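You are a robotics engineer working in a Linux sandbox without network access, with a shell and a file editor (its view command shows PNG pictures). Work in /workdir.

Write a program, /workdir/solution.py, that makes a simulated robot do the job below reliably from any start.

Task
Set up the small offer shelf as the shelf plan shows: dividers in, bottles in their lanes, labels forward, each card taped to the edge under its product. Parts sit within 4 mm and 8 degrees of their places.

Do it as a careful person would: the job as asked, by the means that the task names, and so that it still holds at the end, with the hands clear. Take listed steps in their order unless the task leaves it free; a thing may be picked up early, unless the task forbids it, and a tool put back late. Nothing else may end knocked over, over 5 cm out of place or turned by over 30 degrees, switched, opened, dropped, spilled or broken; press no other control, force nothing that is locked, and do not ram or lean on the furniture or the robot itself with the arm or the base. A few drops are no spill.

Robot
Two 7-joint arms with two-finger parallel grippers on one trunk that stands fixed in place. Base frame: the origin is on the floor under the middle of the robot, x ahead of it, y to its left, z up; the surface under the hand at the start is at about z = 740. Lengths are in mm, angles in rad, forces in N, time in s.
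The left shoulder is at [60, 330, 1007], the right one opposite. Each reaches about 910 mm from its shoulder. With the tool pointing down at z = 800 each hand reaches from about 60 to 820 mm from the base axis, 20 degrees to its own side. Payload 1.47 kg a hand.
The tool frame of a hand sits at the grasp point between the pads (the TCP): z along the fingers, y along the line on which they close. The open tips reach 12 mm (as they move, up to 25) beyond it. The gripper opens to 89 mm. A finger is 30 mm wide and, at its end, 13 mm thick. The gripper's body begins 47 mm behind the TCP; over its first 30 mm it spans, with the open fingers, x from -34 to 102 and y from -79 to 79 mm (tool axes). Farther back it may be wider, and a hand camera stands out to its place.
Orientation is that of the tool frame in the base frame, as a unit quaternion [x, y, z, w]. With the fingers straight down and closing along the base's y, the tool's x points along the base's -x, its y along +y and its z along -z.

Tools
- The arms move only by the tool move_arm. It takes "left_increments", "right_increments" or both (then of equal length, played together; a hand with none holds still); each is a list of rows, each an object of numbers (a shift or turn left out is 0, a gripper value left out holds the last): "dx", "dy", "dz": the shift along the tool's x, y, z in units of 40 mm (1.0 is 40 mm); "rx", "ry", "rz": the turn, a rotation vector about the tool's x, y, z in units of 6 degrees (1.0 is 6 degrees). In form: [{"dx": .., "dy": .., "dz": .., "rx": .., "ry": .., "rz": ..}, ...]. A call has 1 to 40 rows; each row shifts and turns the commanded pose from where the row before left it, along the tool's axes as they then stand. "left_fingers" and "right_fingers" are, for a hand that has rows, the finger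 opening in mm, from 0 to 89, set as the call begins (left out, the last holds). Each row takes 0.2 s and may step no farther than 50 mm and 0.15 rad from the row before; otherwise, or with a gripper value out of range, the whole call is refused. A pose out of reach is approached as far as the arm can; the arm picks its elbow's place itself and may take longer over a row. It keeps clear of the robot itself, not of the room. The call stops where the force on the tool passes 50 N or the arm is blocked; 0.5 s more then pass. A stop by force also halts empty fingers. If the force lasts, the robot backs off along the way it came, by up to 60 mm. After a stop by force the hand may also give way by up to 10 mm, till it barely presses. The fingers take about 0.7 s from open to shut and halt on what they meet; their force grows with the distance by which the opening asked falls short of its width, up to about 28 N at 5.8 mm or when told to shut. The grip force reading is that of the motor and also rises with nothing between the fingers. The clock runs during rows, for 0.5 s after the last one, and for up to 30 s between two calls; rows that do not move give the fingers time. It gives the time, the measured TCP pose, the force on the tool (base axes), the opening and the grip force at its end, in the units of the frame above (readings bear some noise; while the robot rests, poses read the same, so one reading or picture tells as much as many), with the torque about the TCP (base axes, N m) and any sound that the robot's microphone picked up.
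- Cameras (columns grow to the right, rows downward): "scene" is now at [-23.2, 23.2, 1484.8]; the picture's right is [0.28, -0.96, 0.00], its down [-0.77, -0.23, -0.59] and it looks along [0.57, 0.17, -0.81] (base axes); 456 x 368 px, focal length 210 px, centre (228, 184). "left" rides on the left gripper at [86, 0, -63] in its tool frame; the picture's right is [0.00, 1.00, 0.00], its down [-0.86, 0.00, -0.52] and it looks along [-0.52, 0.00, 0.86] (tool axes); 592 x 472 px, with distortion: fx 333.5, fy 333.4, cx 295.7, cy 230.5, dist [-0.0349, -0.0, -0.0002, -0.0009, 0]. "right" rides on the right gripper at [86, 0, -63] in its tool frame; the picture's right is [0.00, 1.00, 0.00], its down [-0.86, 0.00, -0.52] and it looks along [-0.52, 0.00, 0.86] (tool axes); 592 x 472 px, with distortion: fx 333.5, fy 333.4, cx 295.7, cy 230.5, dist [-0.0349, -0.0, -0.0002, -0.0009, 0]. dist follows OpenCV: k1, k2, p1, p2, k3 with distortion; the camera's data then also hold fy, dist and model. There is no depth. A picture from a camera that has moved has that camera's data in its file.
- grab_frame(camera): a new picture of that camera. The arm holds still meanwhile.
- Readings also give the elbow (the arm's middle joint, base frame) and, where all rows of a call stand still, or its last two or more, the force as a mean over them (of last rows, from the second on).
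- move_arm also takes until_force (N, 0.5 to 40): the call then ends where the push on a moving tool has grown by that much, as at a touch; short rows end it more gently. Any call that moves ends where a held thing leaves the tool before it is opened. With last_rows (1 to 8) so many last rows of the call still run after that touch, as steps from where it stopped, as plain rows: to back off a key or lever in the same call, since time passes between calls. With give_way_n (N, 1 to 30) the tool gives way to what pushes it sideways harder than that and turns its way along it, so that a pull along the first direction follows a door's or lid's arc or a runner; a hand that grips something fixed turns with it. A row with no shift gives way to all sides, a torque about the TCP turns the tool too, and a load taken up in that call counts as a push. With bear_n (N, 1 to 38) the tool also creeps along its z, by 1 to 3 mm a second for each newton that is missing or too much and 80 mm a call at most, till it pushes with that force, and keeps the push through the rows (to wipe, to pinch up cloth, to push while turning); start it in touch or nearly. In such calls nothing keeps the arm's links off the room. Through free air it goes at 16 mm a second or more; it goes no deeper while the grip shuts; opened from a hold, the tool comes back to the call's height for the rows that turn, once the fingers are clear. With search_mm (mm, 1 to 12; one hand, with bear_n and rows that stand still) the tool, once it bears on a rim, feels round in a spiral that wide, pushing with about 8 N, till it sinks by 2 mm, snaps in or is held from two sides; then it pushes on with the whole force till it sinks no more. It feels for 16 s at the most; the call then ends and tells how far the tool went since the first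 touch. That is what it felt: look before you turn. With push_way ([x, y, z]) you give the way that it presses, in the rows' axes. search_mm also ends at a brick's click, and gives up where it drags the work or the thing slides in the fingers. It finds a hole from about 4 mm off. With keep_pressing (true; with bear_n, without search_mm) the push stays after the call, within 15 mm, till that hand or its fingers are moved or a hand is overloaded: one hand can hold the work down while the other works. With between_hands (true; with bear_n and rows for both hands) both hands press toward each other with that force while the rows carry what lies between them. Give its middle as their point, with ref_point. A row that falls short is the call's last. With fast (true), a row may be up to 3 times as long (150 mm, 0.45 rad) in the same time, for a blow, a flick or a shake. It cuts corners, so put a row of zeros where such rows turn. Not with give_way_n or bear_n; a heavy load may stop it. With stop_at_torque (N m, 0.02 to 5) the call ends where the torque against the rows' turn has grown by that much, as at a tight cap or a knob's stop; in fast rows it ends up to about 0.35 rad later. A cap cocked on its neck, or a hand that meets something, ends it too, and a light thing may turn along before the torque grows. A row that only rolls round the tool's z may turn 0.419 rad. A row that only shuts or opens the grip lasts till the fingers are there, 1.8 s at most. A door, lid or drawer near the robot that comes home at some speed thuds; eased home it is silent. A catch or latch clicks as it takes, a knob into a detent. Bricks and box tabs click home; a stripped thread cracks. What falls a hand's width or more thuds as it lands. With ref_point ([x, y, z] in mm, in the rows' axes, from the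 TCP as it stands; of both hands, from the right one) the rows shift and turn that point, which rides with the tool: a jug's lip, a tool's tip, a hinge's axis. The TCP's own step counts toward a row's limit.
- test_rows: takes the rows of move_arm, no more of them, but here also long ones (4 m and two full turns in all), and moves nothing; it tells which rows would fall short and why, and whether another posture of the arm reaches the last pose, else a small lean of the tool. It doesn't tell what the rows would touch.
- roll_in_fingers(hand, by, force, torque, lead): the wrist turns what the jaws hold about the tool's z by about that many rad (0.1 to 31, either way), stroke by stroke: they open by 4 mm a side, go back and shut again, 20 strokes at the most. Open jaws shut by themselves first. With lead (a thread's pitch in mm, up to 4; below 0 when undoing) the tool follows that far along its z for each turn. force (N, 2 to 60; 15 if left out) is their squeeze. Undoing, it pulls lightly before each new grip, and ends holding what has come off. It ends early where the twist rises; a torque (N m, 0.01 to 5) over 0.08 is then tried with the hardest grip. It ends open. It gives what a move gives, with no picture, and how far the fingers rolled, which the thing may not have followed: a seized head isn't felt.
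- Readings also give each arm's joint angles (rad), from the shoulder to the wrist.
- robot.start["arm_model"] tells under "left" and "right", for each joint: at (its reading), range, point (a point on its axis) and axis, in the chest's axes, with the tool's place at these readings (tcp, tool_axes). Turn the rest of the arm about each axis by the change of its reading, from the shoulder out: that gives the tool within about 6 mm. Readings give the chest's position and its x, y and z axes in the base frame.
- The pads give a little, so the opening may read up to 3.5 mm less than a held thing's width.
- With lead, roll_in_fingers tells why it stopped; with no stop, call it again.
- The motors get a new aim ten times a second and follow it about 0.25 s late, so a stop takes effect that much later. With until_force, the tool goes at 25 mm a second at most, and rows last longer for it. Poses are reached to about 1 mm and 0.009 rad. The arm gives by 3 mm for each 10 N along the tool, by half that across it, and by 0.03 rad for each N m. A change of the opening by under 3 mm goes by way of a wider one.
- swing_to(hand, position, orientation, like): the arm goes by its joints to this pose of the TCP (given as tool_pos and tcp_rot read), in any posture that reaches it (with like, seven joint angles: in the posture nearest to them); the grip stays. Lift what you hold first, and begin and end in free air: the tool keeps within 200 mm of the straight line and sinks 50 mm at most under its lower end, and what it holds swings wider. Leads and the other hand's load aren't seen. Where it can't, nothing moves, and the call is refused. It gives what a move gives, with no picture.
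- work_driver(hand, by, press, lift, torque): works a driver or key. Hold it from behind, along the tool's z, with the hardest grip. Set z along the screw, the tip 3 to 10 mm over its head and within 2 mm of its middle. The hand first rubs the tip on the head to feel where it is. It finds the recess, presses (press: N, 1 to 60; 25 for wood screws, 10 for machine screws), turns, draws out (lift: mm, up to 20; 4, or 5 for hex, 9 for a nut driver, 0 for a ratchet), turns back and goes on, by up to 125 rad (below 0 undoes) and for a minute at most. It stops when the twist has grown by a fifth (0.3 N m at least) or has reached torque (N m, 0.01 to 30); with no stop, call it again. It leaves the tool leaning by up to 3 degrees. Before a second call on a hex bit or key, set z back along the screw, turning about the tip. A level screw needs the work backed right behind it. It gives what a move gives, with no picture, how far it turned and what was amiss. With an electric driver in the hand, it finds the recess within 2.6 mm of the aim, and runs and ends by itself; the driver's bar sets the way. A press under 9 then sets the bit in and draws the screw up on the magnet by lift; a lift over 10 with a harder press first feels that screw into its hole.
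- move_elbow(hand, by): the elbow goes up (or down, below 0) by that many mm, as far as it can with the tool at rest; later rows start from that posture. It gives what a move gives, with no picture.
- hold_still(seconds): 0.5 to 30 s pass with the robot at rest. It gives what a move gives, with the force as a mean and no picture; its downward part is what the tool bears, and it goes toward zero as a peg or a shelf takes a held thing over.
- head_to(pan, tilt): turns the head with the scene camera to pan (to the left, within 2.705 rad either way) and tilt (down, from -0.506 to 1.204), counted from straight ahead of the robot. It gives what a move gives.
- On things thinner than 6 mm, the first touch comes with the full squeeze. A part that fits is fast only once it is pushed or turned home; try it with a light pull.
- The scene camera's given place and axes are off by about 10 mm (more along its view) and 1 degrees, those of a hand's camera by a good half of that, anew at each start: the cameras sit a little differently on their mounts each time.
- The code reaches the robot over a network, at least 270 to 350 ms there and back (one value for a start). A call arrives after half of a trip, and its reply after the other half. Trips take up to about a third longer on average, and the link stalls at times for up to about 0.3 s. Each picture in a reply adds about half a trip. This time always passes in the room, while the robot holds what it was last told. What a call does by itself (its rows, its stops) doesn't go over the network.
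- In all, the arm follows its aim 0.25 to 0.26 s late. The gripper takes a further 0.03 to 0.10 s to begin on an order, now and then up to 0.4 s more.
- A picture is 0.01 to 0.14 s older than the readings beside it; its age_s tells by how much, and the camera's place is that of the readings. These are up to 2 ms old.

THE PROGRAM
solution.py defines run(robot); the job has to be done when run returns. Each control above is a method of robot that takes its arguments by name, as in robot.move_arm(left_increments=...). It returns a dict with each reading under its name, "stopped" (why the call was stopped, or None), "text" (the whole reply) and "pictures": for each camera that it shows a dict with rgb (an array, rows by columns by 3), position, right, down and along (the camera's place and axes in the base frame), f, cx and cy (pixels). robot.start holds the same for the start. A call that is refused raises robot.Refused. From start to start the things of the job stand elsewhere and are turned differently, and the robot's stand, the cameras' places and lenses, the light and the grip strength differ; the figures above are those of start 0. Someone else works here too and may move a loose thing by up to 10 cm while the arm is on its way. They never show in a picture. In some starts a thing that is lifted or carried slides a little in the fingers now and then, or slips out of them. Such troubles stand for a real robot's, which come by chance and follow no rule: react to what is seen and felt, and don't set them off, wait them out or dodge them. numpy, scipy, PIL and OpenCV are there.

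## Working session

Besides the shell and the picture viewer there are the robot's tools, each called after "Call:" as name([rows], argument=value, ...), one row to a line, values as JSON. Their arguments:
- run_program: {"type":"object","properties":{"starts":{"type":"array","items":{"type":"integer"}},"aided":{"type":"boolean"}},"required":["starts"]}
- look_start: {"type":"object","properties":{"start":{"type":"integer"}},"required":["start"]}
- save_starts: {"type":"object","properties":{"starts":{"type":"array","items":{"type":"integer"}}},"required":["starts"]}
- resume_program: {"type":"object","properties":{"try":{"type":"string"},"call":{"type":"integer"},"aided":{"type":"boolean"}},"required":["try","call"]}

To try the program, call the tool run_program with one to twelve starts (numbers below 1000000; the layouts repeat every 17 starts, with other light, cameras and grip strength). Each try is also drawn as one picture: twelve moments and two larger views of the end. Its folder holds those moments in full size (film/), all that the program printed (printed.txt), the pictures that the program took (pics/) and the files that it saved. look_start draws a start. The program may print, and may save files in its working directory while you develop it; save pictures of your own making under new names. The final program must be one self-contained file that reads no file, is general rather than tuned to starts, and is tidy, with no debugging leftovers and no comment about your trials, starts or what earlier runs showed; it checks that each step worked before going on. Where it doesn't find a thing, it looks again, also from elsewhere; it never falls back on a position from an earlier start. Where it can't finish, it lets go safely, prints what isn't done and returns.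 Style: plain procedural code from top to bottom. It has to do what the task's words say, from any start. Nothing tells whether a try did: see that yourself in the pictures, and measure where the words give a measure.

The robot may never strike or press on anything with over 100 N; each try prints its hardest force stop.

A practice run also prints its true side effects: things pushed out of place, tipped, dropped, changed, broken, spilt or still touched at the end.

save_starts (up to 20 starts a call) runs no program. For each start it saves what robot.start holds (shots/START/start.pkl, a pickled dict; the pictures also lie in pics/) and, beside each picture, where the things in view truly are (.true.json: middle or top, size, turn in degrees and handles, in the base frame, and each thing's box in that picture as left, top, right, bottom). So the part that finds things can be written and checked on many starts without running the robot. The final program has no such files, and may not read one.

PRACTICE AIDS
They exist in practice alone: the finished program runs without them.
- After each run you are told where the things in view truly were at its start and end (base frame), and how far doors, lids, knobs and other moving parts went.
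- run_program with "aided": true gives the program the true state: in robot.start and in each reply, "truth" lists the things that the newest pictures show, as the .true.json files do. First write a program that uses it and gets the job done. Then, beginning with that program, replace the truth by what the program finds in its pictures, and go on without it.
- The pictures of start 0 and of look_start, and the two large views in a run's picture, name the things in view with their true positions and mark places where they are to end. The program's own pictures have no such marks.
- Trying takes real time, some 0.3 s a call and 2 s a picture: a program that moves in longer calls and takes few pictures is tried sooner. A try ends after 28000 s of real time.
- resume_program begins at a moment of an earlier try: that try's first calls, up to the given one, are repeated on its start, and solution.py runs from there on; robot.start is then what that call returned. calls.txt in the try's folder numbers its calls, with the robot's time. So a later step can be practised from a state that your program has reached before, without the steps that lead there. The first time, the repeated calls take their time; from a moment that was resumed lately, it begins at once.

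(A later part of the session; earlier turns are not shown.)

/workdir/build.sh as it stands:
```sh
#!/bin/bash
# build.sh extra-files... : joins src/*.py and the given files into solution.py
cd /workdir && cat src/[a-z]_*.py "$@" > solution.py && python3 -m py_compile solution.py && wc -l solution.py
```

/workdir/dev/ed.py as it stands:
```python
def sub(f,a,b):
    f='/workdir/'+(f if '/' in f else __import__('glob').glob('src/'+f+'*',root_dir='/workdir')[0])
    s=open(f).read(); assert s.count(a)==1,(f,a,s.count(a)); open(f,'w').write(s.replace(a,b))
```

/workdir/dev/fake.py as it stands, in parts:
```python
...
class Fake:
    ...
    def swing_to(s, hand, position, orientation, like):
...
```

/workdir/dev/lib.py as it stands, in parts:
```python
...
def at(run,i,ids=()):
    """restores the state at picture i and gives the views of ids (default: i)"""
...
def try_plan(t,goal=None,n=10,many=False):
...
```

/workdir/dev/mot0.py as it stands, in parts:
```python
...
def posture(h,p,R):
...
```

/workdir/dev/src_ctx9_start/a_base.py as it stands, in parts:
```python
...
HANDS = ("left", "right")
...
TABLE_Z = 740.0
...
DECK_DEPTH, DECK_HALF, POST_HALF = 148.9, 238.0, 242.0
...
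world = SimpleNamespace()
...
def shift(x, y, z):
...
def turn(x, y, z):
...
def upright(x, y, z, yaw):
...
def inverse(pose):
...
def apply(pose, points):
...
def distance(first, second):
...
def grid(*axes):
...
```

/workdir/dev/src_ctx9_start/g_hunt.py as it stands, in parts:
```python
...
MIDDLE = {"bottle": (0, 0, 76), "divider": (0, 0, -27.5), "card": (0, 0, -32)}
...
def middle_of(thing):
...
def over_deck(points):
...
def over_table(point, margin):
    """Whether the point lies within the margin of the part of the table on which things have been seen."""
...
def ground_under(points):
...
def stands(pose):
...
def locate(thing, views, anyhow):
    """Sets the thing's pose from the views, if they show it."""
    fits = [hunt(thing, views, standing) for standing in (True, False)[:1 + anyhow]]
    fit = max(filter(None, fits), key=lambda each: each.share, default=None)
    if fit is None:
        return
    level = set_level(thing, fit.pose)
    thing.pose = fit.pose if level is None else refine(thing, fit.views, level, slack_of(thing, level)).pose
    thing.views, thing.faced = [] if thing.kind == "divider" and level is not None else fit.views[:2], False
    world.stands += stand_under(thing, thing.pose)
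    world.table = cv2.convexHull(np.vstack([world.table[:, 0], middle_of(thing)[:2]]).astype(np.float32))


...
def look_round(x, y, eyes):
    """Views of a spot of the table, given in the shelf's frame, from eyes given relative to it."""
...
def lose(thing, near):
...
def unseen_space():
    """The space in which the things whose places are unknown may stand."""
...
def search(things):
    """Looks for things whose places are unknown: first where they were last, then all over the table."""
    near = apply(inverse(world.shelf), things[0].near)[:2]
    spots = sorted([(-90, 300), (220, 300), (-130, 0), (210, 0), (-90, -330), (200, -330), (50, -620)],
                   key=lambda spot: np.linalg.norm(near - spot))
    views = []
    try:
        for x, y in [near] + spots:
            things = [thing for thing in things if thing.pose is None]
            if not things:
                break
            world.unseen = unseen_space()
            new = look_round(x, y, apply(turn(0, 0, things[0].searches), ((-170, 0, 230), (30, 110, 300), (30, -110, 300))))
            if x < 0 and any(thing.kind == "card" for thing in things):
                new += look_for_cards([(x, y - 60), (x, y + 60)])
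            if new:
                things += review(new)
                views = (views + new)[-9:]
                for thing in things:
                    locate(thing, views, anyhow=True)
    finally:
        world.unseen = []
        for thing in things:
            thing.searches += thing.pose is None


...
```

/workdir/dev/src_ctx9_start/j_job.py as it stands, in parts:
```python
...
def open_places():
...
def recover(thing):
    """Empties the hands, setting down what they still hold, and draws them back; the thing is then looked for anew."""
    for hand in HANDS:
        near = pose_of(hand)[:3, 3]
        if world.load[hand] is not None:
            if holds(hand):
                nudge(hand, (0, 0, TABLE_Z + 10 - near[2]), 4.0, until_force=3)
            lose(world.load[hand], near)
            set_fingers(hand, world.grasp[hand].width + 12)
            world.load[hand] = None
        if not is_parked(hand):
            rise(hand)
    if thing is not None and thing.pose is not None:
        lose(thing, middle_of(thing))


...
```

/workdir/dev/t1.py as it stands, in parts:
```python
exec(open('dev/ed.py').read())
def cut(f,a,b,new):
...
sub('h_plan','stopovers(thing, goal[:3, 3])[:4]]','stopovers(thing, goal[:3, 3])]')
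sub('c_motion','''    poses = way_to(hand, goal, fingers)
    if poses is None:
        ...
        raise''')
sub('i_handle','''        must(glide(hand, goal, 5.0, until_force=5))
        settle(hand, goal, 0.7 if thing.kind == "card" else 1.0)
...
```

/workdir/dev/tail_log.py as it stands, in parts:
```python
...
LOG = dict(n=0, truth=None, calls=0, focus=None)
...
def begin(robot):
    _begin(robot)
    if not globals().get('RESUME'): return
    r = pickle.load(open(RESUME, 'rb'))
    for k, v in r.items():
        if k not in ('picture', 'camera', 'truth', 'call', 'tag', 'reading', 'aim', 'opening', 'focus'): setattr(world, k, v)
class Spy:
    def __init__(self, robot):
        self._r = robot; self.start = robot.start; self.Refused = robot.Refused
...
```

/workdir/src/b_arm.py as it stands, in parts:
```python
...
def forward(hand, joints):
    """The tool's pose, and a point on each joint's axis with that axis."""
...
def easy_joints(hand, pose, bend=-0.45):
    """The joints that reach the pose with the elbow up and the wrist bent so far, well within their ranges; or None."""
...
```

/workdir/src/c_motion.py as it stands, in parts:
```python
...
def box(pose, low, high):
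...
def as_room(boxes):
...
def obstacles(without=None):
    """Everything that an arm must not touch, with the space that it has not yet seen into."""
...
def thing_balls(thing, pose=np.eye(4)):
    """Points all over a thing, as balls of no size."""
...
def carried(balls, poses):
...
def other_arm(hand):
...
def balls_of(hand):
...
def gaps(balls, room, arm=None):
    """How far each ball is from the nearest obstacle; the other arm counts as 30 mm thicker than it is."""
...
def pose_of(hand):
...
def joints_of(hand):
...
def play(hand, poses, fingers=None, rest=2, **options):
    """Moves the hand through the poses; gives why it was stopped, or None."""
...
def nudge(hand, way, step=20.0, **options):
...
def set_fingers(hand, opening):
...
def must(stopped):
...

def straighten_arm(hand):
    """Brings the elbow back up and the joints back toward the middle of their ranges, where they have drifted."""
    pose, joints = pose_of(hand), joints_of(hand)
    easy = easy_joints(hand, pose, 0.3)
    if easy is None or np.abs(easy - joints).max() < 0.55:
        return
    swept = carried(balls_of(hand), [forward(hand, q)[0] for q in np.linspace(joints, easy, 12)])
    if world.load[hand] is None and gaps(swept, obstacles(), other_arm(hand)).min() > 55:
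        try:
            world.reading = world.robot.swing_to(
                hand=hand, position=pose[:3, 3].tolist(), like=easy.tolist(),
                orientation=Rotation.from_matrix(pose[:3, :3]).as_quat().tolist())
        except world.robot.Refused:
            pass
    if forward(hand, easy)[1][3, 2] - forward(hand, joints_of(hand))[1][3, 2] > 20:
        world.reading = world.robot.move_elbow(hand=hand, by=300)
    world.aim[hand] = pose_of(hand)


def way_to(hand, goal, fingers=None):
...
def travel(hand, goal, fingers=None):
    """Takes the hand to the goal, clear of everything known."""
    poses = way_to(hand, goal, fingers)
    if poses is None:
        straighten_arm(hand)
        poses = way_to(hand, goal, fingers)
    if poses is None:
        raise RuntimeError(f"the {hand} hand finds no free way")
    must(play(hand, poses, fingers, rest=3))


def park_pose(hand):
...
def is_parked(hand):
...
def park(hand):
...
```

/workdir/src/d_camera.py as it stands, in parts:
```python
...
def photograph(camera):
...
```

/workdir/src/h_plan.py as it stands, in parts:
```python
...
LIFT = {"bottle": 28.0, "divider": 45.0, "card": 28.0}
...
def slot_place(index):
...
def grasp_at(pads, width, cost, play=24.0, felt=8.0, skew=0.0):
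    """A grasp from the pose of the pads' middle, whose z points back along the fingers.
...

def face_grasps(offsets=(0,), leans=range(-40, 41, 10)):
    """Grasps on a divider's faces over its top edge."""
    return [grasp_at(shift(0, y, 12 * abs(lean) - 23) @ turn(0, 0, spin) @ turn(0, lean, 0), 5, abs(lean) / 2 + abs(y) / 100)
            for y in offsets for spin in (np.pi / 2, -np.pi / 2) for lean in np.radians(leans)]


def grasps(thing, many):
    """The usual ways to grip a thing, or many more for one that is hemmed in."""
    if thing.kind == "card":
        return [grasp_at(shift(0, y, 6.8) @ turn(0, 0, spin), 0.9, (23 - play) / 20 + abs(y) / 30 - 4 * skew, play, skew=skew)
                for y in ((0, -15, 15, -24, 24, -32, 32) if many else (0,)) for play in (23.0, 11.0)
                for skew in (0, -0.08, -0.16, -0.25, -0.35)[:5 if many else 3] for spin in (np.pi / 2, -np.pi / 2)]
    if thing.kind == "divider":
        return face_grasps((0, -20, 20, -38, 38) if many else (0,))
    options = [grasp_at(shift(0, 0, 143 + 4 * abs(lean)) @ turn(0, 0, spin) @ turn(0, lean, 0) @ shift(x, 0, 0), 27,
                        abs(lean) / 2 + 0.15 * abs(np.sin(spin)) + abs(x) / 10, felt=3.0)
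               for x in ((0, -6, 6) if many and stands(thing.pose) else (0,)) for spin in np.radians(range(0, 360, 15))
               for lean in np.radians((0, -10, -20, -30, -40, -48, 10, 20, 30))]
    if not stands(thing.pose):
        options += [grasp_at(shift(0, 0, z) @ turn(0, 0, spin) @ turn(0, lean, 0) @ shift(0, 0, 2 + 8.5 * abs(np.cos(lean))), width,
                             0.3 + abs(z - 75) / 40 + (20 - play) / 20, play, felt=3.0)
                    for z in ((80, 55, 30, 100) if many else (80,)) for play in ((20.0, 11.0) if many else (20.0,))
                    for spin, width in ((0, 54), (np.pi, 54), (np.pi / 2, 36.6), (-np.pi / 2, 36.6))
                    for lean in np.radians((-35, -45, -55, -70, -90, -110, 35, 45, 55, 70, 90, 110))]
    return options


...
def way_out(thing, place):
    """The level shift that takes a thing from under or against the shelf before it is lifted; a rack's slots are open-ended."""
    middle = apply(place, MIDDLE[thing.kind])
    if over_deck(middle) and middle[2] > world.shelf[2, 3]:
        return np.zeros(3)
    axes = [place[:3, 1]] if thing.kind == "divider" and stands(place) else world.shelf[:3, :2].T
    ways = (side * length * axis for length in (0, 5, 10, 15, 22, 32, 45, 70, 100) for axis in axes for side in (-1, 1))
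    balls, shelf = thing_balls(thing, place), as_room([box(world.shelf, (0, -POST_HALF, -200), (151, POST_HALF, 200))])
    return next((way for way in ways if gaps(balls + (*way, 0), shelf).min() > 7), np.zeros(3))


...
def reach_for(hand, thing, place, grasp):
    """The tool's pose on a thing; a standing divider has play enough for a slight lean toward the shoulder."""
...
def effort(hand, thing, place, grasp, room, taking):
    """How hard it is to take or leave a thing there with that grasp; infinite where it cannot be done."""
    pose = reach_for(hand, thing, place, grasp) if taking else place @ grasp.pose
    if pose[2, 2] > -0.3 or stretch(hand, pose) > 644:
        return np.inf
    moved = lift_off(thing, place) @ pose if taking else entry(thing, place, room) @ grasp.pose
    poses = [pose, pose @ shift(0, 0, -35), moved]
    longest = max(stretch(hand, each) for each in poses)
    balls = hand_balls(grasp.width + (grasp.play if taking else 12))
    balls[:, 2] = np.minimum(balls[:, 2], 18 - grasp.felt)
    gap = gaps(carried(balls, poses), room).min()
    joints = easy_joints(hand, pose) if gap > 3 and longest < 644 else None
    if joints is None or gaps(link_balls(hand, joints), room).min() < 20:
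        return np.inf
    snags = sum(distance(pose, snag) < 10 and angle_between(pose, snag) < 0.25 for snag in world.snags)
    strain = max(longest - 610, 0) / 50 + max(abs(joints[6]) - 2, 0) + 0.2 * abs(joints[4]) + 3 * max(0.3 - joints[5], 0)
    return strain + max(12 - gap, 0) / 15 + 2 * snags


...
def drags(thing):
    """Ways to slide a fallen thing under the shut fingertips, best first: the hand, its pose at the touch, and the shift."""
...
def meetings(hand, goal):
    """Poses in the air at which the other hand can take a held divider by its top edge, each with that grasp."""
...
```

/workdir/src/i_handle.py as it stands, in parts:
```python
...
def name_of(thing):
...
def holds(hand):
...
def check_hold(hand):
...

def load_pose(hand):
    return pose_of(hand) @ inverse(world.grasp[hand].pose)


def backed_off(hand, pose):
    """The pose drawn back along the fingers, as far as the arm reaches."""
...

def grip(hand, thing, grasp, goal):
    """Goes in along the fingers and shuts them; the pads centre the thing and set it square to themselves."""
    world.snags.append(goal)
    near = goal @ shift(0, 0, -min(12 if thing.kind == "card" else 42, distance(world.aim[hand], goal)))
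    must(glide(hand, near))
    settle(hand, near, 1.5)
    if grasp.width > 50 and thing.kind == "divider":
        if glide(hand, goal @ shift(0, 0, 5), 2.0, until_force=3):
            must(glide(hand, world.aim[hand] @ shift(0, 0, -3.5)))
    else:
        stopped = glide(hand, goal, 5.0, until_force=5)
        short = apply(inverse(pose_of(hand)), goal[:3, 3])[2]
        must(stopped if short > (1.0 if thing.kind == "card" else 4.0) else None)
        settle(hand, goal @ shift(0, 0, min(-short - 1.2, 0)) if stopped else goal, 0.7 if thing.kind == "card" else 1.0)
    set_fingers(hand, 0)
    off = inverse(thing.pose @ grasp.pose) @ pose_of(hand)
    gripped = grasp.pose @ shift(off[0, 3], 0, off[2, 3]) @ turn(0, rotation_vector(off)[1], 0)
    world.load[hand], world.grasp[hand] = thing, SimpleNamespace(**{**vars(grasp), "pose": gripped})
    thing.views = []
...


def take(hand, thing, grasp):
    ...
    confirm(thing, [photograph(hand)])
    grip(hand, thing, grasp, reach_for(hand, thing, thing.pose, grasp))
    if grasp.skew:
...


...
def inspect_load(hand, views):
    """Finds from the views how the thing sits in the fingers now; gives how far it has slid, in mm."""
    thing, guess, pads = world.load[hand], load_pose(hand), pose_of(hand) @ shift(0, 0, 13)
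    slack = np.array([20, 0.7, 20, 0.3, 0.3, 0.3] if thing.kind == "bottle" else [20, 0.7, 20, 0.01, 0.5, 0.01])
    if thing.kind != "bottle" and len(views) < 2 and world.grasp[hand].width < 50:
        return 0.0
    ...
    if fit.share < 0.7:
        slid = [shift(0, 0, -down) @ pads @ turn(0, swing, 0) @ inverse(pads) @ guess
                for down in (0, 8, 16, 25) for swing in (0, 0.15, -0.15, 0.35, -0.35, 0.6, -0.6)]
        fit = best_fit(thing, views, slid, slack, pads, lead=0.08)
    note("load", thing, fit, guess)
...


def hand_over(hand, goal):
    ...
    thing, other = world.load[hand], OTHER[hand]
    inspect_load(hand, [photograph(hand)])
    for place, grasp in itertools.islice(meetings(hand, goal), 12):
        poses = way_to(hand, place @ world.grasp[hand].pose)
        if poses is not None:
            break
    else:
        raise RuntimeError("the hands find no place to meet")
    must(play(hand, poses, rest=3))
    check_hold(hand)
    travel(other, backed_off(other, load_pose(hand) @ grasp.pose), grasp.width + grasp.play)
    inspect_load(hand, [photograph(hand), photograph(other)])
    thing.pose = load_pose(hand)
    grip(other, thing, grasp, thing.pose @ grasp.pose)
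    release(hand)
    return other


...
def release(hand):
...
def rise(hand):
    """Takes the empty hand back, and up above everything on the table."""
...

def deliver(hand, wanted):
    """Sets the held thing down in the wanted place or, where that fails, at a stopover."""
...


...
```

View /workdir/pics/a.png

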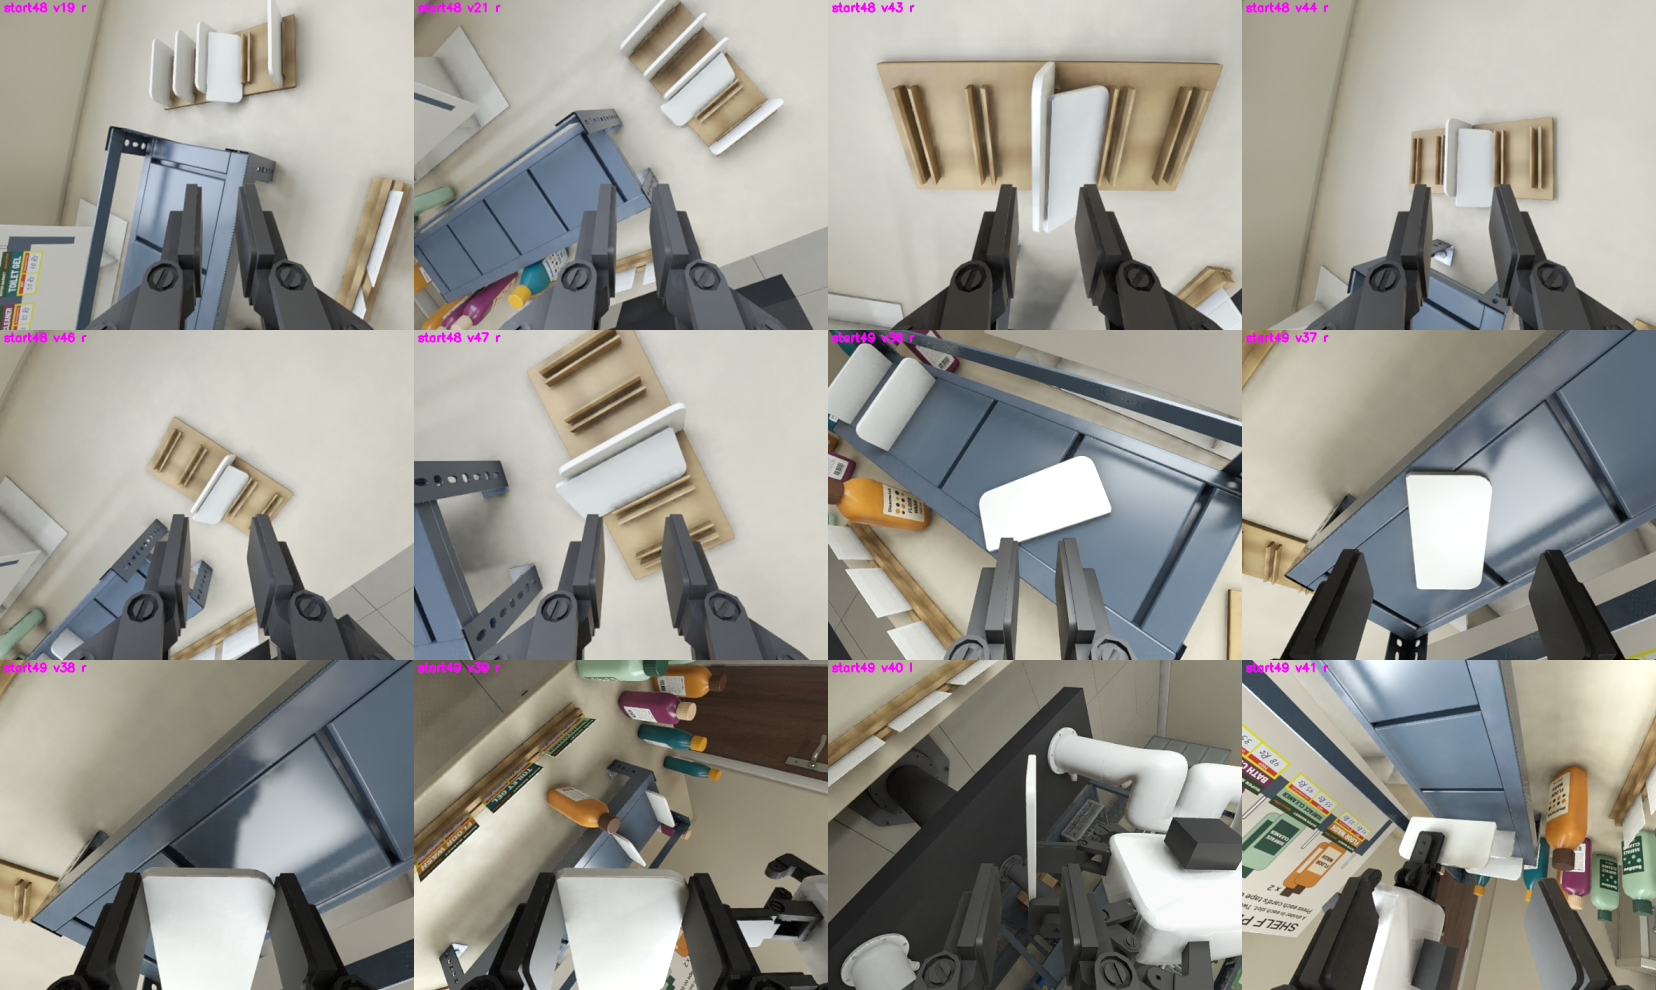

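```bash
cd /workdir; export OMP_NUM_THREADS=1 OPENBLAS_NUM_THREADS=1; python3 - <<'E'
exec(open('dev/ed.py').read())
# posture
sub('c_motion','''def straighten_arm(hand):
    """Brings the elbow back up and the joints back toward the middle of their ranges, where they have drifted."""
    pose, joints = pose_of(hand), joints_of(hand)
    easy = easy_joints(hand, pose, 0.3)
    if easy is None or np.abs(easy - joints).max() < 0.55:
        return
    swept = carried(balls_of(hand), [forward(hand, q)[0] for q in np.linspace(joints, easy, 12)])
    if world.load[hand] is None and gaps(swept, obstacles(), other_arm(hand)).min() > 55:
        try:
            world.reading = world.robot.swing_to(
                hand=hand, position=pose[:3, 3].tolist(), like=easy.tolist(),
                orientation=Rotation.from_matrix(pose[:3, :3]).as_quat().tolist())
        except world.robot.Refused:
            pass
    if forward''','''def swing(hand, goal):
    """Takes the empty hand by its joints to the goal, in the easy posture. False if that would not be through free air."""
    easy = easy_joints(hand, goal)
    swept = carried(balls_of(hand), [forward(hand, q)[0] for q in np.linspace(joints_of(hand), easy, 24)])
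    if world.load[hand] is not None or gaps(swept, obstacles(), other_arm(hand)).min() < 55:
        return False
    try:
        world.reading = world.robot.swing_to(hand=hand, position=goal[:3, 3].tolist(), like=easy.tolist(),
                                             orientation=Rotation.from_matrix(goal[:3, :3]).as_quat().tolist())
    except world.robot.Refused:
        return False
    world.aim[hand] = pose_of(hand)
    return True


def straighten_arm(hand):
    """Brings the elbow back up and the joints back toward the middle of their ranges, where they have drifted."""
    easy = easy_joints(hand, pose_of(hand), 0.3)
    if easy is None or np.abs(easy - joints_of(hand)).max() < 0.55:
        return
    swing(hand, pose_of(hand))
    if forward''')
sub('c_motion','''    if poses is None:
        raise RuntimeError(f"the {hand} hand finds no free way")''','''    if poses is None and not is_parked(hand) and swing(hand, park_pose(hand)):
        poses = way_to(hand, goal, fingers)
    if poses is None:
        raise RuntimeError(f"the {hand} hand finds no free way")''')
# search count
sub('g_hunt','''                for thing in things:
                    locate(thing, views, anyhow=True)
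    finally:
        world.unseen = []
        for thing in things:
            thing.searches += thing.pose is None
''','''            for thing in things:
                thing.searches += 1 / 8
                if new:
                    locate(thing, views, anyhow=True)
    finally:
        world.unseen = []
''')
sub('g_hunt','''    thing.views, thing.faced = [] if thing.kind == "divider" and level is not None else fit.views[:2], False
''','''    thing.views, thing.faced = [] if thing.kind == "divider" and level is not None else fit.views[:2], False
    thing.searches = 0
''')
sub('g_hunt','''            new = look_round(x, y, apply(turn(0, 0, things[0].searches), (''','''            new = look_round(x, y, apply(turn(0, 0, int(things[0].searches)), (''')
# shallow grasps, way out from under the rail
sub('h_plan','''def face_grasps(offsets=(0,), leans=range(-40, 41, 10)):
    """Grasps on a divider's faces over its top edge."""
    return [grasp_at(shift(0, y, 12 * abs(lean) - 23) @ turn(0, 0, spin) @ turn(0, lean, 0), 5, abs(lean) / 2 + abs(y) / 100)
''','''def face_grasps(offsets=(0,), leans=range(-40, 41, 10), depth=23):
    """Grasps on a divider's faces over its top edge."""
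    return [grasp_at(shift(0, y, 12 * abs(lean) - depth) @ turn(0, 0, spin) @ turn(0, lean, 0), 5,
                     abs(lean) / 2 + abs(y) / 100 + (23 - depth) / 20, play=12 + depth / 2)
''')
sub('h_plan','''        return face_grasps((0, -20, 20, -38, 38) if many else (0,))''','''        return face_grasps((0, -20, 20, -38, 38)) + face_grasps((0, -25, 25), (0, -15, 15), 3) if many else face_grasps()''')
sub('h_plan','''    """The level shift that takes a thing from under or against the shelf before it is lifted; a rack's slots are open-ended."""
    middle = apply(place, MIDDLE[thing.kind])
    if over_deck(middle) and middle[2] > world.shelf[2, 3]:
        return np.zeros(3)
''','''    """The level shift that takes a thing from under the shelf or its rail before it is lifted; a rack's slots are open-ended."""
    middle = apply(place, MIDDLE[thing.kind])
    aboard = over_deck(middle) and middle[2] > world.shelf[2, 3]
    if aboard and stands(place):
        return np.zeros(3)
''')
sub('h_plan','''as_room([box(world.shelf, (0, -POST_HALF, -200), (151, POST_HALF, 200))])''','''as_room([box(world.shelf, (145 * aboard, -POST_HALF, -200), (151, POST_HALF, 200))])''')
sub('h_plan','''    poses = [pose, pose @ shift(0, 0, -35), moved]
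''','''    poses = [pose, pose @ shift(0, 0, -35), moved]
    poses += [shift(*(moved - pose)[:2, 3] * part, 2) @ pose for part in (0.3, 0.6, 1) if taking and distance(pose, moved) > LIFT[thing.kind] + 0.1]
''')
# handling
sub('i_handle','''def load_pose(hand):''','''def is_pinch(thing, grasp):
    return thing.kind == "divider" and grasp.width > 50


def load_pose(hand):''')
sub('i_handle','''    if grasp.width > 50 and thing.kind == "divider":''','''    if is_pinch(thing, grasp):''')
sub('i_handle','''must(stopped if short > (1.0 if thing.kind == "card" else 4.0) else None)''','''must(stopped if short > {"card": 1, "bottle": 4, "divider": 9}[thing.kind] else None)''')
sub('i_handle','''    thing, guess, pads = world.load[hand], load_pose(hand), pose_of(hand) @ shift(0, 0, 13)
''','''    thing, guess = world.load[hand], load_pose(hand)
    pinched = is_pinch(thing, world.grasp[hand])
    pads = pose_of(hand) @ shift(0, 0, 20 if pinched else 13)
''')
sub('i_handle','''len(views) < 2 and world.grasp[hand].width < 50:''','''len(views) < 2 and not pinched:''')
sub('i_handle','''        slid = [shift(0, 0, -down) @ pads @ turn(0, swing, 0) @ inverse(pads) @ guess
                for down in (0, 8, 16, 25) for swing in (0, 0.15, -0.15, 0.35, -0.35, 0.6, -0.6)]
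''','''        slips = grid((0,), 0.15 * np.arange(-11, 12)) if pinched else grid((0, 8, 16, 25), (0, 0.15, -0.15, 0.35, -0.35, 0.6, -0.6))
        slid = [guess] + [shift(0, 0, -down) @ pads @ turn(0, swung, 0) @ inverse(pads) @ guess for down, swung in slips]
''')
sub('i_handle','''    inspect_load(hand, [photograph(hand)])
    for place, grasp in itertools.islice(meetings(hand, goal), 12):
        poses = way_to(hand, place @ world.grasp[hand].pose)
        if poses is not None:
            break
    else:
        raise RuntimeError("the hands find no place to meet")
    must(play(hand, poses, rest=3))
    check_hold(hand)
    travel(other, backed_off(other, load_pose(hand) @ grasp.pose), grasp.width + grasp.play)
    inspect_load(hand, [photograph(hand), photograph(other)])
    thing.pose = load_pose(hand)
    grip(other, thing, grasp, thing.pose @ grasp.pose)
    release(hand)
    return other
''','''    inspect_load(hand, [photograph(hand)])
    for _ in range(3):
        park(other)
        ways = ((way_to(hand, place @ world.grasp[hand].pose), grasp) for place, grasp in itertools.islice(meetings(hand, goal), 12))
        poses, grasp = next((way for way in ways if way[0] is not None), (None, None))
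        if poses is None:
            break
        must(play(hand, poses, rest=3))
        check_hold(hand)
        travel(other, backed_off(other, load_pose(hand) @ grasp.pose), grasp.width + grasp.play)
        if inspect_load(hand, [photograph(hand), photograph(other)]) < 15:
            grip(other, thing, grasp, load_pose(hand) @ grasp.pose, load_pose(hand))
            release(hand)
            return other
    raise RuntimeError("the hands find no way to meet")
''')
sub('i_handle','''def grip(hand, thing, grasp, goal):
    """Goes in along the fingers and shuts them; the pads centre the thing and set it square to themselves."""''','''def grip(hand, thing, grasp, goal, place):
    """Goes in along the fingers and shuts them on the thing at the place; the pads centre it and set it square to themselves."""''')
sub('i_handle','''off = inverse(thing.pose @ grasp.pose) @ pose_of(hand)''','''off = inverse(place @ grasp.pose) @ pose_of(hand)''')
sub('i_handle','''grip(hand, thing, grasp, reach_for(hand, thing, thing.pose, grasp))''','''grip(hand, thing, grasp, reach_for(hand, thing, thing.pose, grasp), thing.pose)''')
sub('i_handle','''def deliver(hand, wanted):''','''def lay_down(hand):
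    """Takes the held thing over the roomiest spot that the hand gets to, turned as it was found, and lowers it until it touches."""
    thing = world.load[hand]
    spots = apply(world.shelf, grid(range(-125, 300, 50), range(-486, 400, 54), (0,)))
    spots[:, 2] = ground_under(spots)
    roomy = gaps(np.pad(spots + (0, 0, 80), ((0, 0), (0, 1))), obstacles()) - np.linalg.norm(spots - pose_of(hand)[:3, 3], axis=1) / 20
    found = shift(*-middle_of(thing)) @ thing.pose
    found = shift(0, 0, 30 - thing_balls(thing, found)[:, 2].min()) @ found @ world.grasp[hand].pose
    goals = (upright(*spot, yaw) @ found for spot in spots[np.argsort(-roomy)] if over_table(spot, 0) for yaw in (0, 1.6, -1.6, 3.1))
    ways = (way_to(hand, goal) for goal in itertools.islice((goal for goal in goals if easy_joints(hand, goal) is not None), 8))
    play(hand, next(filter(None, ways), []))
    nudge(hand, (0, 0, TABLE_Z + 10 - pose_of(hand)[2, 3]), 4.0, until_force=3)


def deliver(hand, wanted):''')
sub('j_job','''        near = pose_of(hand)[:3, 3]
        if world.load[hand] is not None:
            if holds(hand):
                nudge(hand, (0, 0, TABLE_Z + 10 - near[2]), 4.0, until_force=3)
            lose(world.load[hand], near)
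''','''        if world.load[hand] is not None:
            if holds(hand):
                lay_down(hand)
            lose(world.load[hand], pose_of(hand)[:3, 3])
''')
E
sed -n '/^def recover/,/^def inspect_shelf/p' src/j_job.py; sed -n '/^def search/,/^def survey_shelf/p' src/g_hunt.py
```

```text
def recover(thing):
    """Empties the hands, setting down what they still hold, and draws them back; the thing is then looked for anew."""
    for hand in HANDS:
        if world.load[hand] is not None:
            if holds(hand):
                lay_down(hand)
            lose(world.load[hand], pose_of(hand)[:3, 3])
            set_fingers(hand, world.grasp[hand].width + 12)
            world.load[hand] = None
        if not is_parked(hand):
            rise(hand)
    if thing is not None and thing.pose is not None:
        lose(thing, middle_of(thing))


def inspect_shelf():
def search(things):
    """Looks for things whose places are unknown: first where they were last, then all over the table."""
    near = apply(inverse(world.shelf), things[0].near)[:2]
    spots = sorted([(-90, 300), (220, 300), (-130, 0), (210, 0), (-90, -330), (200, -330), (50, -620)],
                   key=lambda spot: np.linalg.norm(near - spot))
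    views = []
    try:
        for x, y in [near] + spots:
            things = [thing for thing in things if thing.pose is None]
            if not things:
                break
            world.unseen = unseen_space()
            new = look_round(x, y, apply(turn(0, 0, int(things[0].searches)), ((-170, 0, 230), (30, 110, 300), (30, -110, 300))))
            if x < 0 and any(thing.kind == "card" for thing in things):
                new += look_for_cards([(x, y - 60), (x, y + 60)])
            if new:
                things += review(new)
                views = (views + new)[-9:]
            for thing in things:
                thing.searches += 1 / 8
                if new:
                    locate(thing, views, anyhow=True)
    finally:
        world.unseen = []


def survey_shelf():
```

```bash
cd /workdir; export OMP_NUM_THREADS=1 OPENBLAS_NUM_THREADS=1; python3 - <<'E'
exec(open('dev/ed.py').read())
sub('j_job','''    for hand in HANDS:
        if world.load[hand] is not None:
            if holds(hand):
                lay_down(hand)
            lose(world.load[hand], pose_of(hand)[:3, 3])
            set_fingers(hand, world.grasp[hand].width + 12)
            world.load[hand] = None
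        if not is_parked(hand):
            rise(hand)
    if thing is not None and thing.pose is not None:
        lose(thing, middle_of(thing))
''','''    near = None if thing is None else middle_of(thing)
    for hand in sorted(HANDS, key=lambda hand: world.load[hand] is not None and holds(hand)):
        if world.load[hand] is not None:
            if holds(hand):
                lay_down(hand)
            set_fingers(hand, world.grasp[hand].width + 12)
            world.load[hand], near = None, pose_of(hand)[:3, 3]
        if not is_parked(hand):
            rise(hand)
    if thing is not None:
        lose(thing, near)
''')
sub('g_hunt','''            world.unseen = unseen_space()
            new = look_round''','''            world.unseen = unseen_space()
            for thing in things:
                thing.searches += 1 / 8
            new = look_round''')
sub('g_hunt','''            for thing in things:
                thing.searches += 1 / 8
                if new:
                    locate(thing, views, anyhow=True)
''','''                for thing in things:
                    locate(thing, views, anyhow=True)
''')
sub('g_hunt','turn(0, 0, int(things[0].searches))','turn(0, 0, np.ceil(things[0].searches) - 1)')
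sub('dev/tail_log.py','''setattr(world, k, v)
class Spy''','''setattr(world, k, v)
    if any(v is not None for v in world.load.values()): recover(next(v for v in world.load.values() if v is not None))
class Spy''')
E
cat > /tmp/d3.py <<'E'
exec(open('/workdir/dev/lib.py').read())
for run,v,slot in (('027_start46',30,0),('027_start46',36,0),('027_start46',41,0),('027_start46',64,0),('027_start48',47,3),('027_start48',51,3)):
    at(run,v)
    for t in world.things:
        if t.kind=='divider' and t.pose is not None and (not stands(t.pose) or (run[-1]=='8' and not over_deck(middle_of(t)))):
            print(run,v)
            for many in (0,1):
                if try_plan(t,slot_place(slot),3,many): break
            else:
                t0=time.time()
                for hand,pose,way in itertools.islice(drags(t),2): print('  drag',hand,pose[:3,3]-middle_of(t),pose[:3,2],way,'%.1f'%(time.time()-t0))
E
python3 /tmp/d3.py
```

```text
027_start46 30
divider [117.1  26.6   5.4] tilt 96 legs 0 0.1s
divider [117.1  26.6   5.4] tilt 96 legs 0 1.3s
  drag left [ 0.   0.  27.5] [ 0. -0. -1.] [-55.   0.   0.] 3.3
  drag left [ 0.   0.  27.5] [ 0. -0. -1.] [-53.1 -14.2   0. ] 3.4
027_start46 36
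divider [123.9  21.3   4.5] tilt 95 legs 0 0.1s
divider [123.9  21.3   4.5] tilt 95 legs 0 1.6s
  drag left [ 0.   0.  27.5] [ 0. -0. -1.] [-55.   0.   0.] 3.6
  drag left [ 0.   0.  27.5] [ 0. -0. -1.] [-53.1 -14.2   0. ] 3.6
027_start46 41
divider [113.7  21.1   3.2] tilt 92 legs 0 0.1s
divider [113.7  21.1   3.2] tilt 92 legs 0 1.5s
  drag left [ 0.   0.  27.5] [ 0. -0. -1.] [-55.   0.   0.] 3.8
  drag left [ 0.   0.  27.5] [ 0. -0. -1.] [-53.1 -14.2   0. ] 3.9
027_start46 64
divider [114.2  11.2   3.2] tilt 90 legs 3 0.2s
   4.31 right 55 [-20.5  38.  -27.5] [ 1. -0.  0.] None True True 0.2s
027_start48 47
divider [ 128.4 -383.9  -68.9] tilt 0 legs 0 0.2s
divider [ 128.4 -383.9  -68.9] tilt 0 legs 17 1.4s
   2.00 right 5 [ 0.  0. 10.] [-0. -0. -1.] (array([  78., -108.,   43.]), 0) True True 0.4s
027_start48 47
divider [  98.2 -375.5  -78.5] tilt 129 legs 0 0.2s
divider [  98.2 -375.5  -78.5] tilt 129 legs 0 1.2s
027_start48 51
divider [ 128.4 -383.9  -68.9] tilt 0 legs 0 0.2s
divider [ 128.4 -383.9  -68.9] tilt 0 legs 17 1.4s
   2.27 right 5 [ 0.  0. 10.] [-0. -0. -1.] (array([  78., -108.,   43.]), 0) True True 0.3s
027_start48 51
divider [  96.  -376.2  -76.6] tilt 134 legs 0 0.2s
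divider [  96.  -376.2  -76.6] tilt 134 legs 0 1.1s
```

```bash
cd /workdir; cat > dev/x_until.py <<'E'


# ---- development only: stops once nothing lies fallen
_next_move2 = next_move
def next_move():
    t, p = _next_move2()
    if LOG['calls'] > 3 and all(x.pose is not None and stands(x.pose) for x in world.things):
        raise KeyError('nothing lies; open: %s' % [name_of(p) for p in open_places() if p.kind == 'divider'])
    return t, p
E
cat > /tmp/cfg.py <<'E'
KIND, KINDS, CHANCE, MOST, POWER, SEED = 'divider', ('divider',), 0.6, 0, 1.5, 0
RESUME='/workdir/runs/027_start46/s091.pkl'
E
./build.sh dev/tail_log.py dev/x_drop.py dev/x_until.py /tmp/cfg.py; sed -n '88,93p' runs/027_start46/calls.txt | cut -c1-200
```

```text
2263 solution.py
88 322.1 s move_arm
89 324.5 s move_arm
90 331.9 s move_arm
91 333.7 s move_arm
92 334.9 s move_arm
93 337.4 s move_arm
```

Call:
resume_program(try="027_start46", call=91, aided=true)

```text
start 46: the program ran to its end; ended at 490 s after 59 calls; force stops 0; side effects: none; picture: runs/028_start46/film.png
truly, at the start (base frame, mm): shelf divider middle [372.0, -362.0, 775.0], turned 8.0 degrees; shelf divider middle [421.0, -355.0, 775.0], turned 8.0 degrees; shelf divider middle [471.0, -348.0, 775.0], turned 8.0 degrees; shelf divider middle [520.0, -341.0, 775.0], turned 8.0 degrees; shelf divider middle [570.0, -334.0, 775.0], turned 8.0 degrees; small floor wash bottle middle [395.0, 113.0, 816.0], turned -91.0 degrees; small floor wash bottle middle [639.0, -14.0, 816.0], turned -166.0 degrees; small surface cleaner bottle middle [670.0, 266.0, 816.0], turned -129.0 degrees; small surface cleaner bottle middle [493.0, 271.0, 816.0], turned 13.0 degrees; small bath cleaner bottle middle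 [313.0, 296.0, 816.0], turned 138.0 degrees; small bath cleaner bottle middle [311.0, 412.0, 816.0], turned 141.0 degrees; small toilet gel bottle middle [603.0, 374.0, 816.0], turned 106.0 degrees; small toilet gel bottle middle [436.0, 375.0, 816.0], turned -28.0 degrees; floor wash card middle [325.0, -74.0, 778.0], turned -93.0 degrees; surface cleaner card middle [337.0, 150.0, 778.0], turned -93.0 degrees; bath cleaner card middle [319.0, -185.0, 778.0], turned -93.0 degrees
truly, at the end (base frame, mm): shelf divider middle [373.0, -362.0, 775.0], turned 8.0 degrees; shelf divider middle [423.0, -355.0, 775.0], turned 9.0 degrees; shelf divider middle [472.0, -346.0, 775.0], turned 9.0 degrees; shelf divider middle [522.0, -344.0, 775.0], turned 8.0 degrees; shelf divider middle [497.0, 208.0, 860.0], turned -90.0 degrees; small floor wash bottle middle [395.0, 113.0, 816.0], turned -91.0 degrees; small surface cleaner bottle middle [670.0, 266.0, 816.0], turned -129.0 degrees; small surface cleaner bottle middle [493.0, 271.0, 816.0], turned 13.0 degrees; small bath cleaner bottle middle [313.0, 296.0, 816.0], turned 138.0 degrees; small bath cleaner bottle middle [311.0, 412.0, 816.0], turned 141.0 degrees; small toilet gel bottle middle [603.0, 374.0, 816.0], turned 106.0 degrees; small toilet gel bottle middle [436.0, 375.0, 816.0], turned -28.0 degrees; floor wash card middle [325.0, -74.0, 778.0], turned -93.0 degrees; surface cleaner card middle [337.0, 150.0, 778.0], turned -93.0 degrees; bath cleaner card middle [319.0, -185.0, 778.0], turned -93.0 degrees; toilet gel card middle [331.0, 38.0, 778.0], turned -93.0 degrees
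  v3 locate divider ([522.0, 9.0, 848.0], 86)
  v7 locate divider ([474.0, 36.0, 848.0], 87)
CRASH KeyError("nothing lies; open: ['divider', 'divider', 'divider', 'divider']") [('next_move', 2260)]
[dev] real 244 s, cpu 30 s, calls 59, pictures 18, clock 489
```

```bash
cd /workdir; grep -v "review" runs/028_start46/moves.txt | cut -c1-200 | head -60
```

```text
1 move_arm t=330.8 r 2 [516.7 -31.8 994.6] w 16.9 F [0.2, 0.4, 0.2] q [0.2, 0.1, 0.4, 1.9, 0.0, 0.9, -0.6]  
2 move_arm t=333.0 r 7 [ 505.2  -41.5 1051.6] w 16.9 F [0.1, -0.2, -0.2] q [0.2, -0.0, 0.4, 1.9, 0.0, 1.0, -0.7]  
3 move_arm t=334.4 r 3 [ 505.2  -41.5 1051.6] w 16.9 F [0.5, -0.4, 0.2] q [0.2, -0.0, 0.4, 1.9, 0.0, 1.0, -0.7]  
4 move_arm t=337.7 r 12 [405.8 -72.2 993.5] w 16.9 F [-0.3, -0.5, 0.3] q [0.5, -0.5, 0.1, 2.7, 0.7, 0.4, -1.9]  
5 pic v1 right ['look_from', 'look', 'look_round']
6 move_arm t=341.6 r 12 [ 528.6   10.9 1062.8] w 16.9 F [0.1, -0.2, 0.0] q [0.3, 0.2, 0.3, 1.6, 0.1, 1.2, -0.7]  
7 pic v2 right ['look_from', 'look', 'look_round']
8 move_arm t=345.5 r 12 [ 508.4 -139.1 1043.5] w 16.9 F [-0.4, -0.6, 0.7] q [0.1, -0.3, 0.1, 2.3, 0.9, 0.8, -1.0]  
9 pic v3 right ['look_from', 'look', 'look_round']
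## locate v3 divider 0.86 1.00 ([521.9, 8.7, 848.2], 86)
## MOVE divider [73.64 17.64  6.23] -> [ 78. 216.  43.]
10 move_arm t=358.8 r 12 [494.1 -92.3 923.8] w 16.9 F [-0.2, -0.5, -0.3] q [0.2, 0.1, -0.1, 2.4, 1.6, 1.0, -2.3]  
11 pic v4 right ['look_from', 'look_at_face', 'view_face']
## v4 confirm divider 0.94 [177 176 188] [180 182 204] d [3.01 0.07 0.16] [-0.04  3.78 -0.3 ] mid [521.63   8.59 846.99]
## drag right [521.63   8.59 874.49] [ 0. -0. -1.] [-47.63  27.5    0.  ]
12 move_arm t=368.6 r 22 [521.9   8.7 934.7] w 0.1 F [0.6, 0.2, 0.0] q [0.6, 0.4, -0.0, 1.7, -0.0, 1.1, 0.6]  
13 move_arm t=370.5 r 5 [522.1   8.6 894.5] w 0.1 F [-0.1, 0.2, 0.3] q [0.6, 0.4, -0.0, 1.7, -0.0, 1.0, 0.6]  
14 move_arm t=373.8 r 19 [523.1   8.3 874.1] w 0.1 F [-0.2, -0.3, 0.8] q [0.6, 0.4, -0.0, 1.7, -0.0, 1.0, 0.6] stopped in row 13 (right hand): the force on the tool changed by as much as was asked; th
15 move_arm t=378.8 r 21 [475.7  36.  874.4] w 0.1 F [1.0, 1.1, 4.6] q [0.7, 0.4, 0.0, 1.8, -0.0, 0.9, 0.7]  
16 move_arm t=381.0 r 7 [475.3  34.8 930.8] w 0.1 F [-0.4, -0.2, 0.5] q [0.7, 0.3, 0.0, 1.8, -0.0, 1.1, 0.7]  
17 move_arm t=383.4 r 8 [ 477.6   36.1 1040.1] w 0.1 F [-0.2, 0.6, 0.7] q [0.7, 0.3, 0.0, 1.5, -0.0, 1.4, 0.7]  
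18 move_arm t=388.0 r 18 [329.2   8.5 972.1] w 0.1 F [0.5, 0.9, 0.1] q [0.2, -0.6, 0.7, 2.7, -1.5, 0.1, 1.6]  
19 pic v5 right ['look_from', 'look', 'look_round']
20 move_arm t=392.1 r 13 [ 468.6   88.5 1057.7] w 0.1 F [0.7, -0.7, 0.0] q [0.7, 0.2, 0.1, 1.7, -0.2, 1.1, 0.1]  
21 pic v6 right ['look_from', 'look', 'look_round']
22 move_arm t=395.6 r 10 [ 460.3  -63.6 1044.5] w 0.1 F [0.1, 0.4, -0.1] q [0.7, -0.4, -0.1, 2.5, 0.4, 0.5, -0.2]  
23 pic v7 right ['look_from', 'look', 'look_round']
## locate v7 divider 0.83 1.00 ([474.1, 35.9, 848.1], 87)
## MOVE divider [25.85 44.76  5.73] -> [ 78. 216.  43.]
24 move_arm t=406.9 r 11 [436.  -46.4 938.9] w 0.1 F [0.3, 0.0, 0.0] q [1.7, -0.5, -1.1, 2.6, 1.6, 0.1, -2.0]  
25 pic v8 right ['look_from', 'look_at_face', 'view_face']
26 swing_to t=409.6 r 0 [436.  -46.1 938.5] w 0.1 F [0.2, 0.7, 0.0] q [0.7, -0.2, -0.2, 2.6, 1.7, 0.5, -2.0]  
## v8 confirm divider 0.81 [115 141 194] [185 148 211] d [ 0.35 -0.14  0.06] [0.07 0.48 0.11] mid [474.06  35.96 848.  ]
27 move_arm t=414.9 r 15 [477.6  -2.7 929.1] w 71.3 F [0.6, -0.3, 0.6] q [0.7, 0.3, 0.0, 1.8, 0.0, 1.1, -0.9]  
28 pic v9 right ['take', 'move_thing', 'move_thing']
## v9 confirm divider 0.92 [131 194 192] [148 210 194] d [ 2.08 -0.12  0.04] [-0.07  2.76 -0.05] mid [473.95  36.11 847.25]
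29 move_arm t=417.9 r 3 [472.6  -1.5 910.1] w 71.3 F [-0.6, 0.8, 0.1] q [0.7, 0.2, 0.0, 1.9, 0.0, 1.0, -0.9]  
30 move_arm t=424.0 r 26 [473.9  -2.3 863.4] w 71.6 F [1.2, 0.3, 2.2] q [0.7, 0.3, 0.0, 2.0, 0.0, 0.9, -0.9]  
31 move_arm t=426.4 r 5 [473.5  -1.1 867. ] w 55.2 F [-1.6, -1.4, 9.5] q [0.7, 0.3, 0.0, 2.0, -0.0, 0.9, -0.9]  
32 move_arm t=428.8 r 8 [474.   -2.2 906.3] w 55.2 F [-0.5, -0.8, 0.0] q [0.7, 0.3, 0.0, 1.9, -0.0, 1.0, -0.9]  
33 pic v10 right ['hand_over', 'move_thing', 'move_thing']
## v10 load divider 0.89 [126] [132] d [ 0.57 -0.9  -0.63] [0.18 0.08 0.35] mid [474.65  35.73 885.85]
34 move_arm t=434.6 r 18 [ 393.8 -150.9 1075.4] w 55.2 F [0.2, -0.4, 0.5] q [0.3, -0.2, -0.3, 2.1, 0.7, 1.6, -0.5]  
35 move_arm t=442.4 l 34 [ 426.6  -53.3 1115.8] w 28.5 F [-0.1, 0.6, -0.2] q [0.5, -0.3, 0.2, 2.2, 0.6, 0.5, -2.3]  
36 pic v11 right ['hand_over', 'move_thing', 'move_thing']
37 pic v12 left ['hand_over', 'move_thing', 'move_thing']
## v12 load divider 0.88 [128  57] [128  73] d [-0.82 -0.97 -0.1 ] [-0.   -0.24 -0.1 ] mid [ 421.26 -119.98 1060.53]
38 move_arm t=445.2 l 3 [ 433.9  -64.  1102.6] w 28.5 F [-0.2, -0.7, 0.8] q [0.5, -0.3, 0.2, 2.2, 0.6, 0.5, -2.3]  
39 move_arm t=448.2 l 11 [ 449.5  -90.7 1072.9] w 28.5 F [0.4, 0.6, -0.2] q [0.6, -0.1, 0.2, 2.2, 0.6, 0.4, -2.3]  
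40 move_arm t=450.2 l 3 [ 449.3  -90.4 1072.7] w 5.2 F [0.4, 1.3, -0.2] q [0.6, -0.1, 0.2, 2.2, 0.6, 0.4, -2.3]  
41 move_arm t=451.8 r 2 [ 394.1 -150.8 1075.4] w 67.2 F [0.0, 0.7, 0.2] q [0.3, -0.2, -0.3, 2.1, 0.7, 1.6, -0.5]  
42 move_arm t=454.0 r 7 [ 415.8 -188.4 1116.5] w 67.2 F [-0.2, -0.4, 0.2] q [0.3, -0.1, -0.3, 1.9, 0.6, 1.8, -0.5]  
43 move_arm t=458.6 r 18 [ 380.4 -560.2 1130.4] w 67.2 F [-0.9, 0.3, 0.0] q [-0.0, -0.3, -0.5, 1.8, -0.1, 1.6, 0.1]  
44 swing_to t=460.3 r 0 [ 380.2 -560.5 1130.3] w 67.2 F [0.1, 0.3, 0.1] q [-0.6, -0.3, -0.0, 1.8, -0.0, 1.6, -0.0]  
45 move_arm t=467.2 l 30 [459.  207.1 935.1] w 4.8 F [0.3, 0.2, -0.8] q [-0.0, -0.1, 0.3, 2.3, 0.1, 1.0, 0.3]  
46 move_arm t=471.8 r 18 [ 458.9   55.9 1007.8] w 67.2 F [0.1, 0.8, -0.2] q [-0.4, -0.2, 1.1, 2.2, 0.8, 0.5, 1.7]  
47 pic v13 right ['look_from', 'look_at_face', 'set_down']
48 pic v14 left ['set_down', 'set_down', 'deliver']
## v14 load divider 0.85 [ 49 132] [ 51 151] d [-0.61  2.76  0.  ] [-0.15 -0.28  0.13] mid [500.55 207.48 917.9 ]
49 move_arm t=476.3 l 11 [457.1 206.3 893.5] w 4.8 F [0.8, -0.1, 0.6] q [-0.0, -0.1, 0.3, 2.4, 0.0, 0.9, 0.3]  
```

```bash
cd /workdir; cat > /tmp/cfg.py <<'E'
KIND, KINDS, CHANCE, MOST, POWER, SEED = 'bottle', ('divider', 'bottle', 'card'), 0.2, 1, 1.5, 0
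E
./build.sh dev/tail_log.py dev/x_drop.py /tmp/cfg.py
```

```text
2253 solution.py
```

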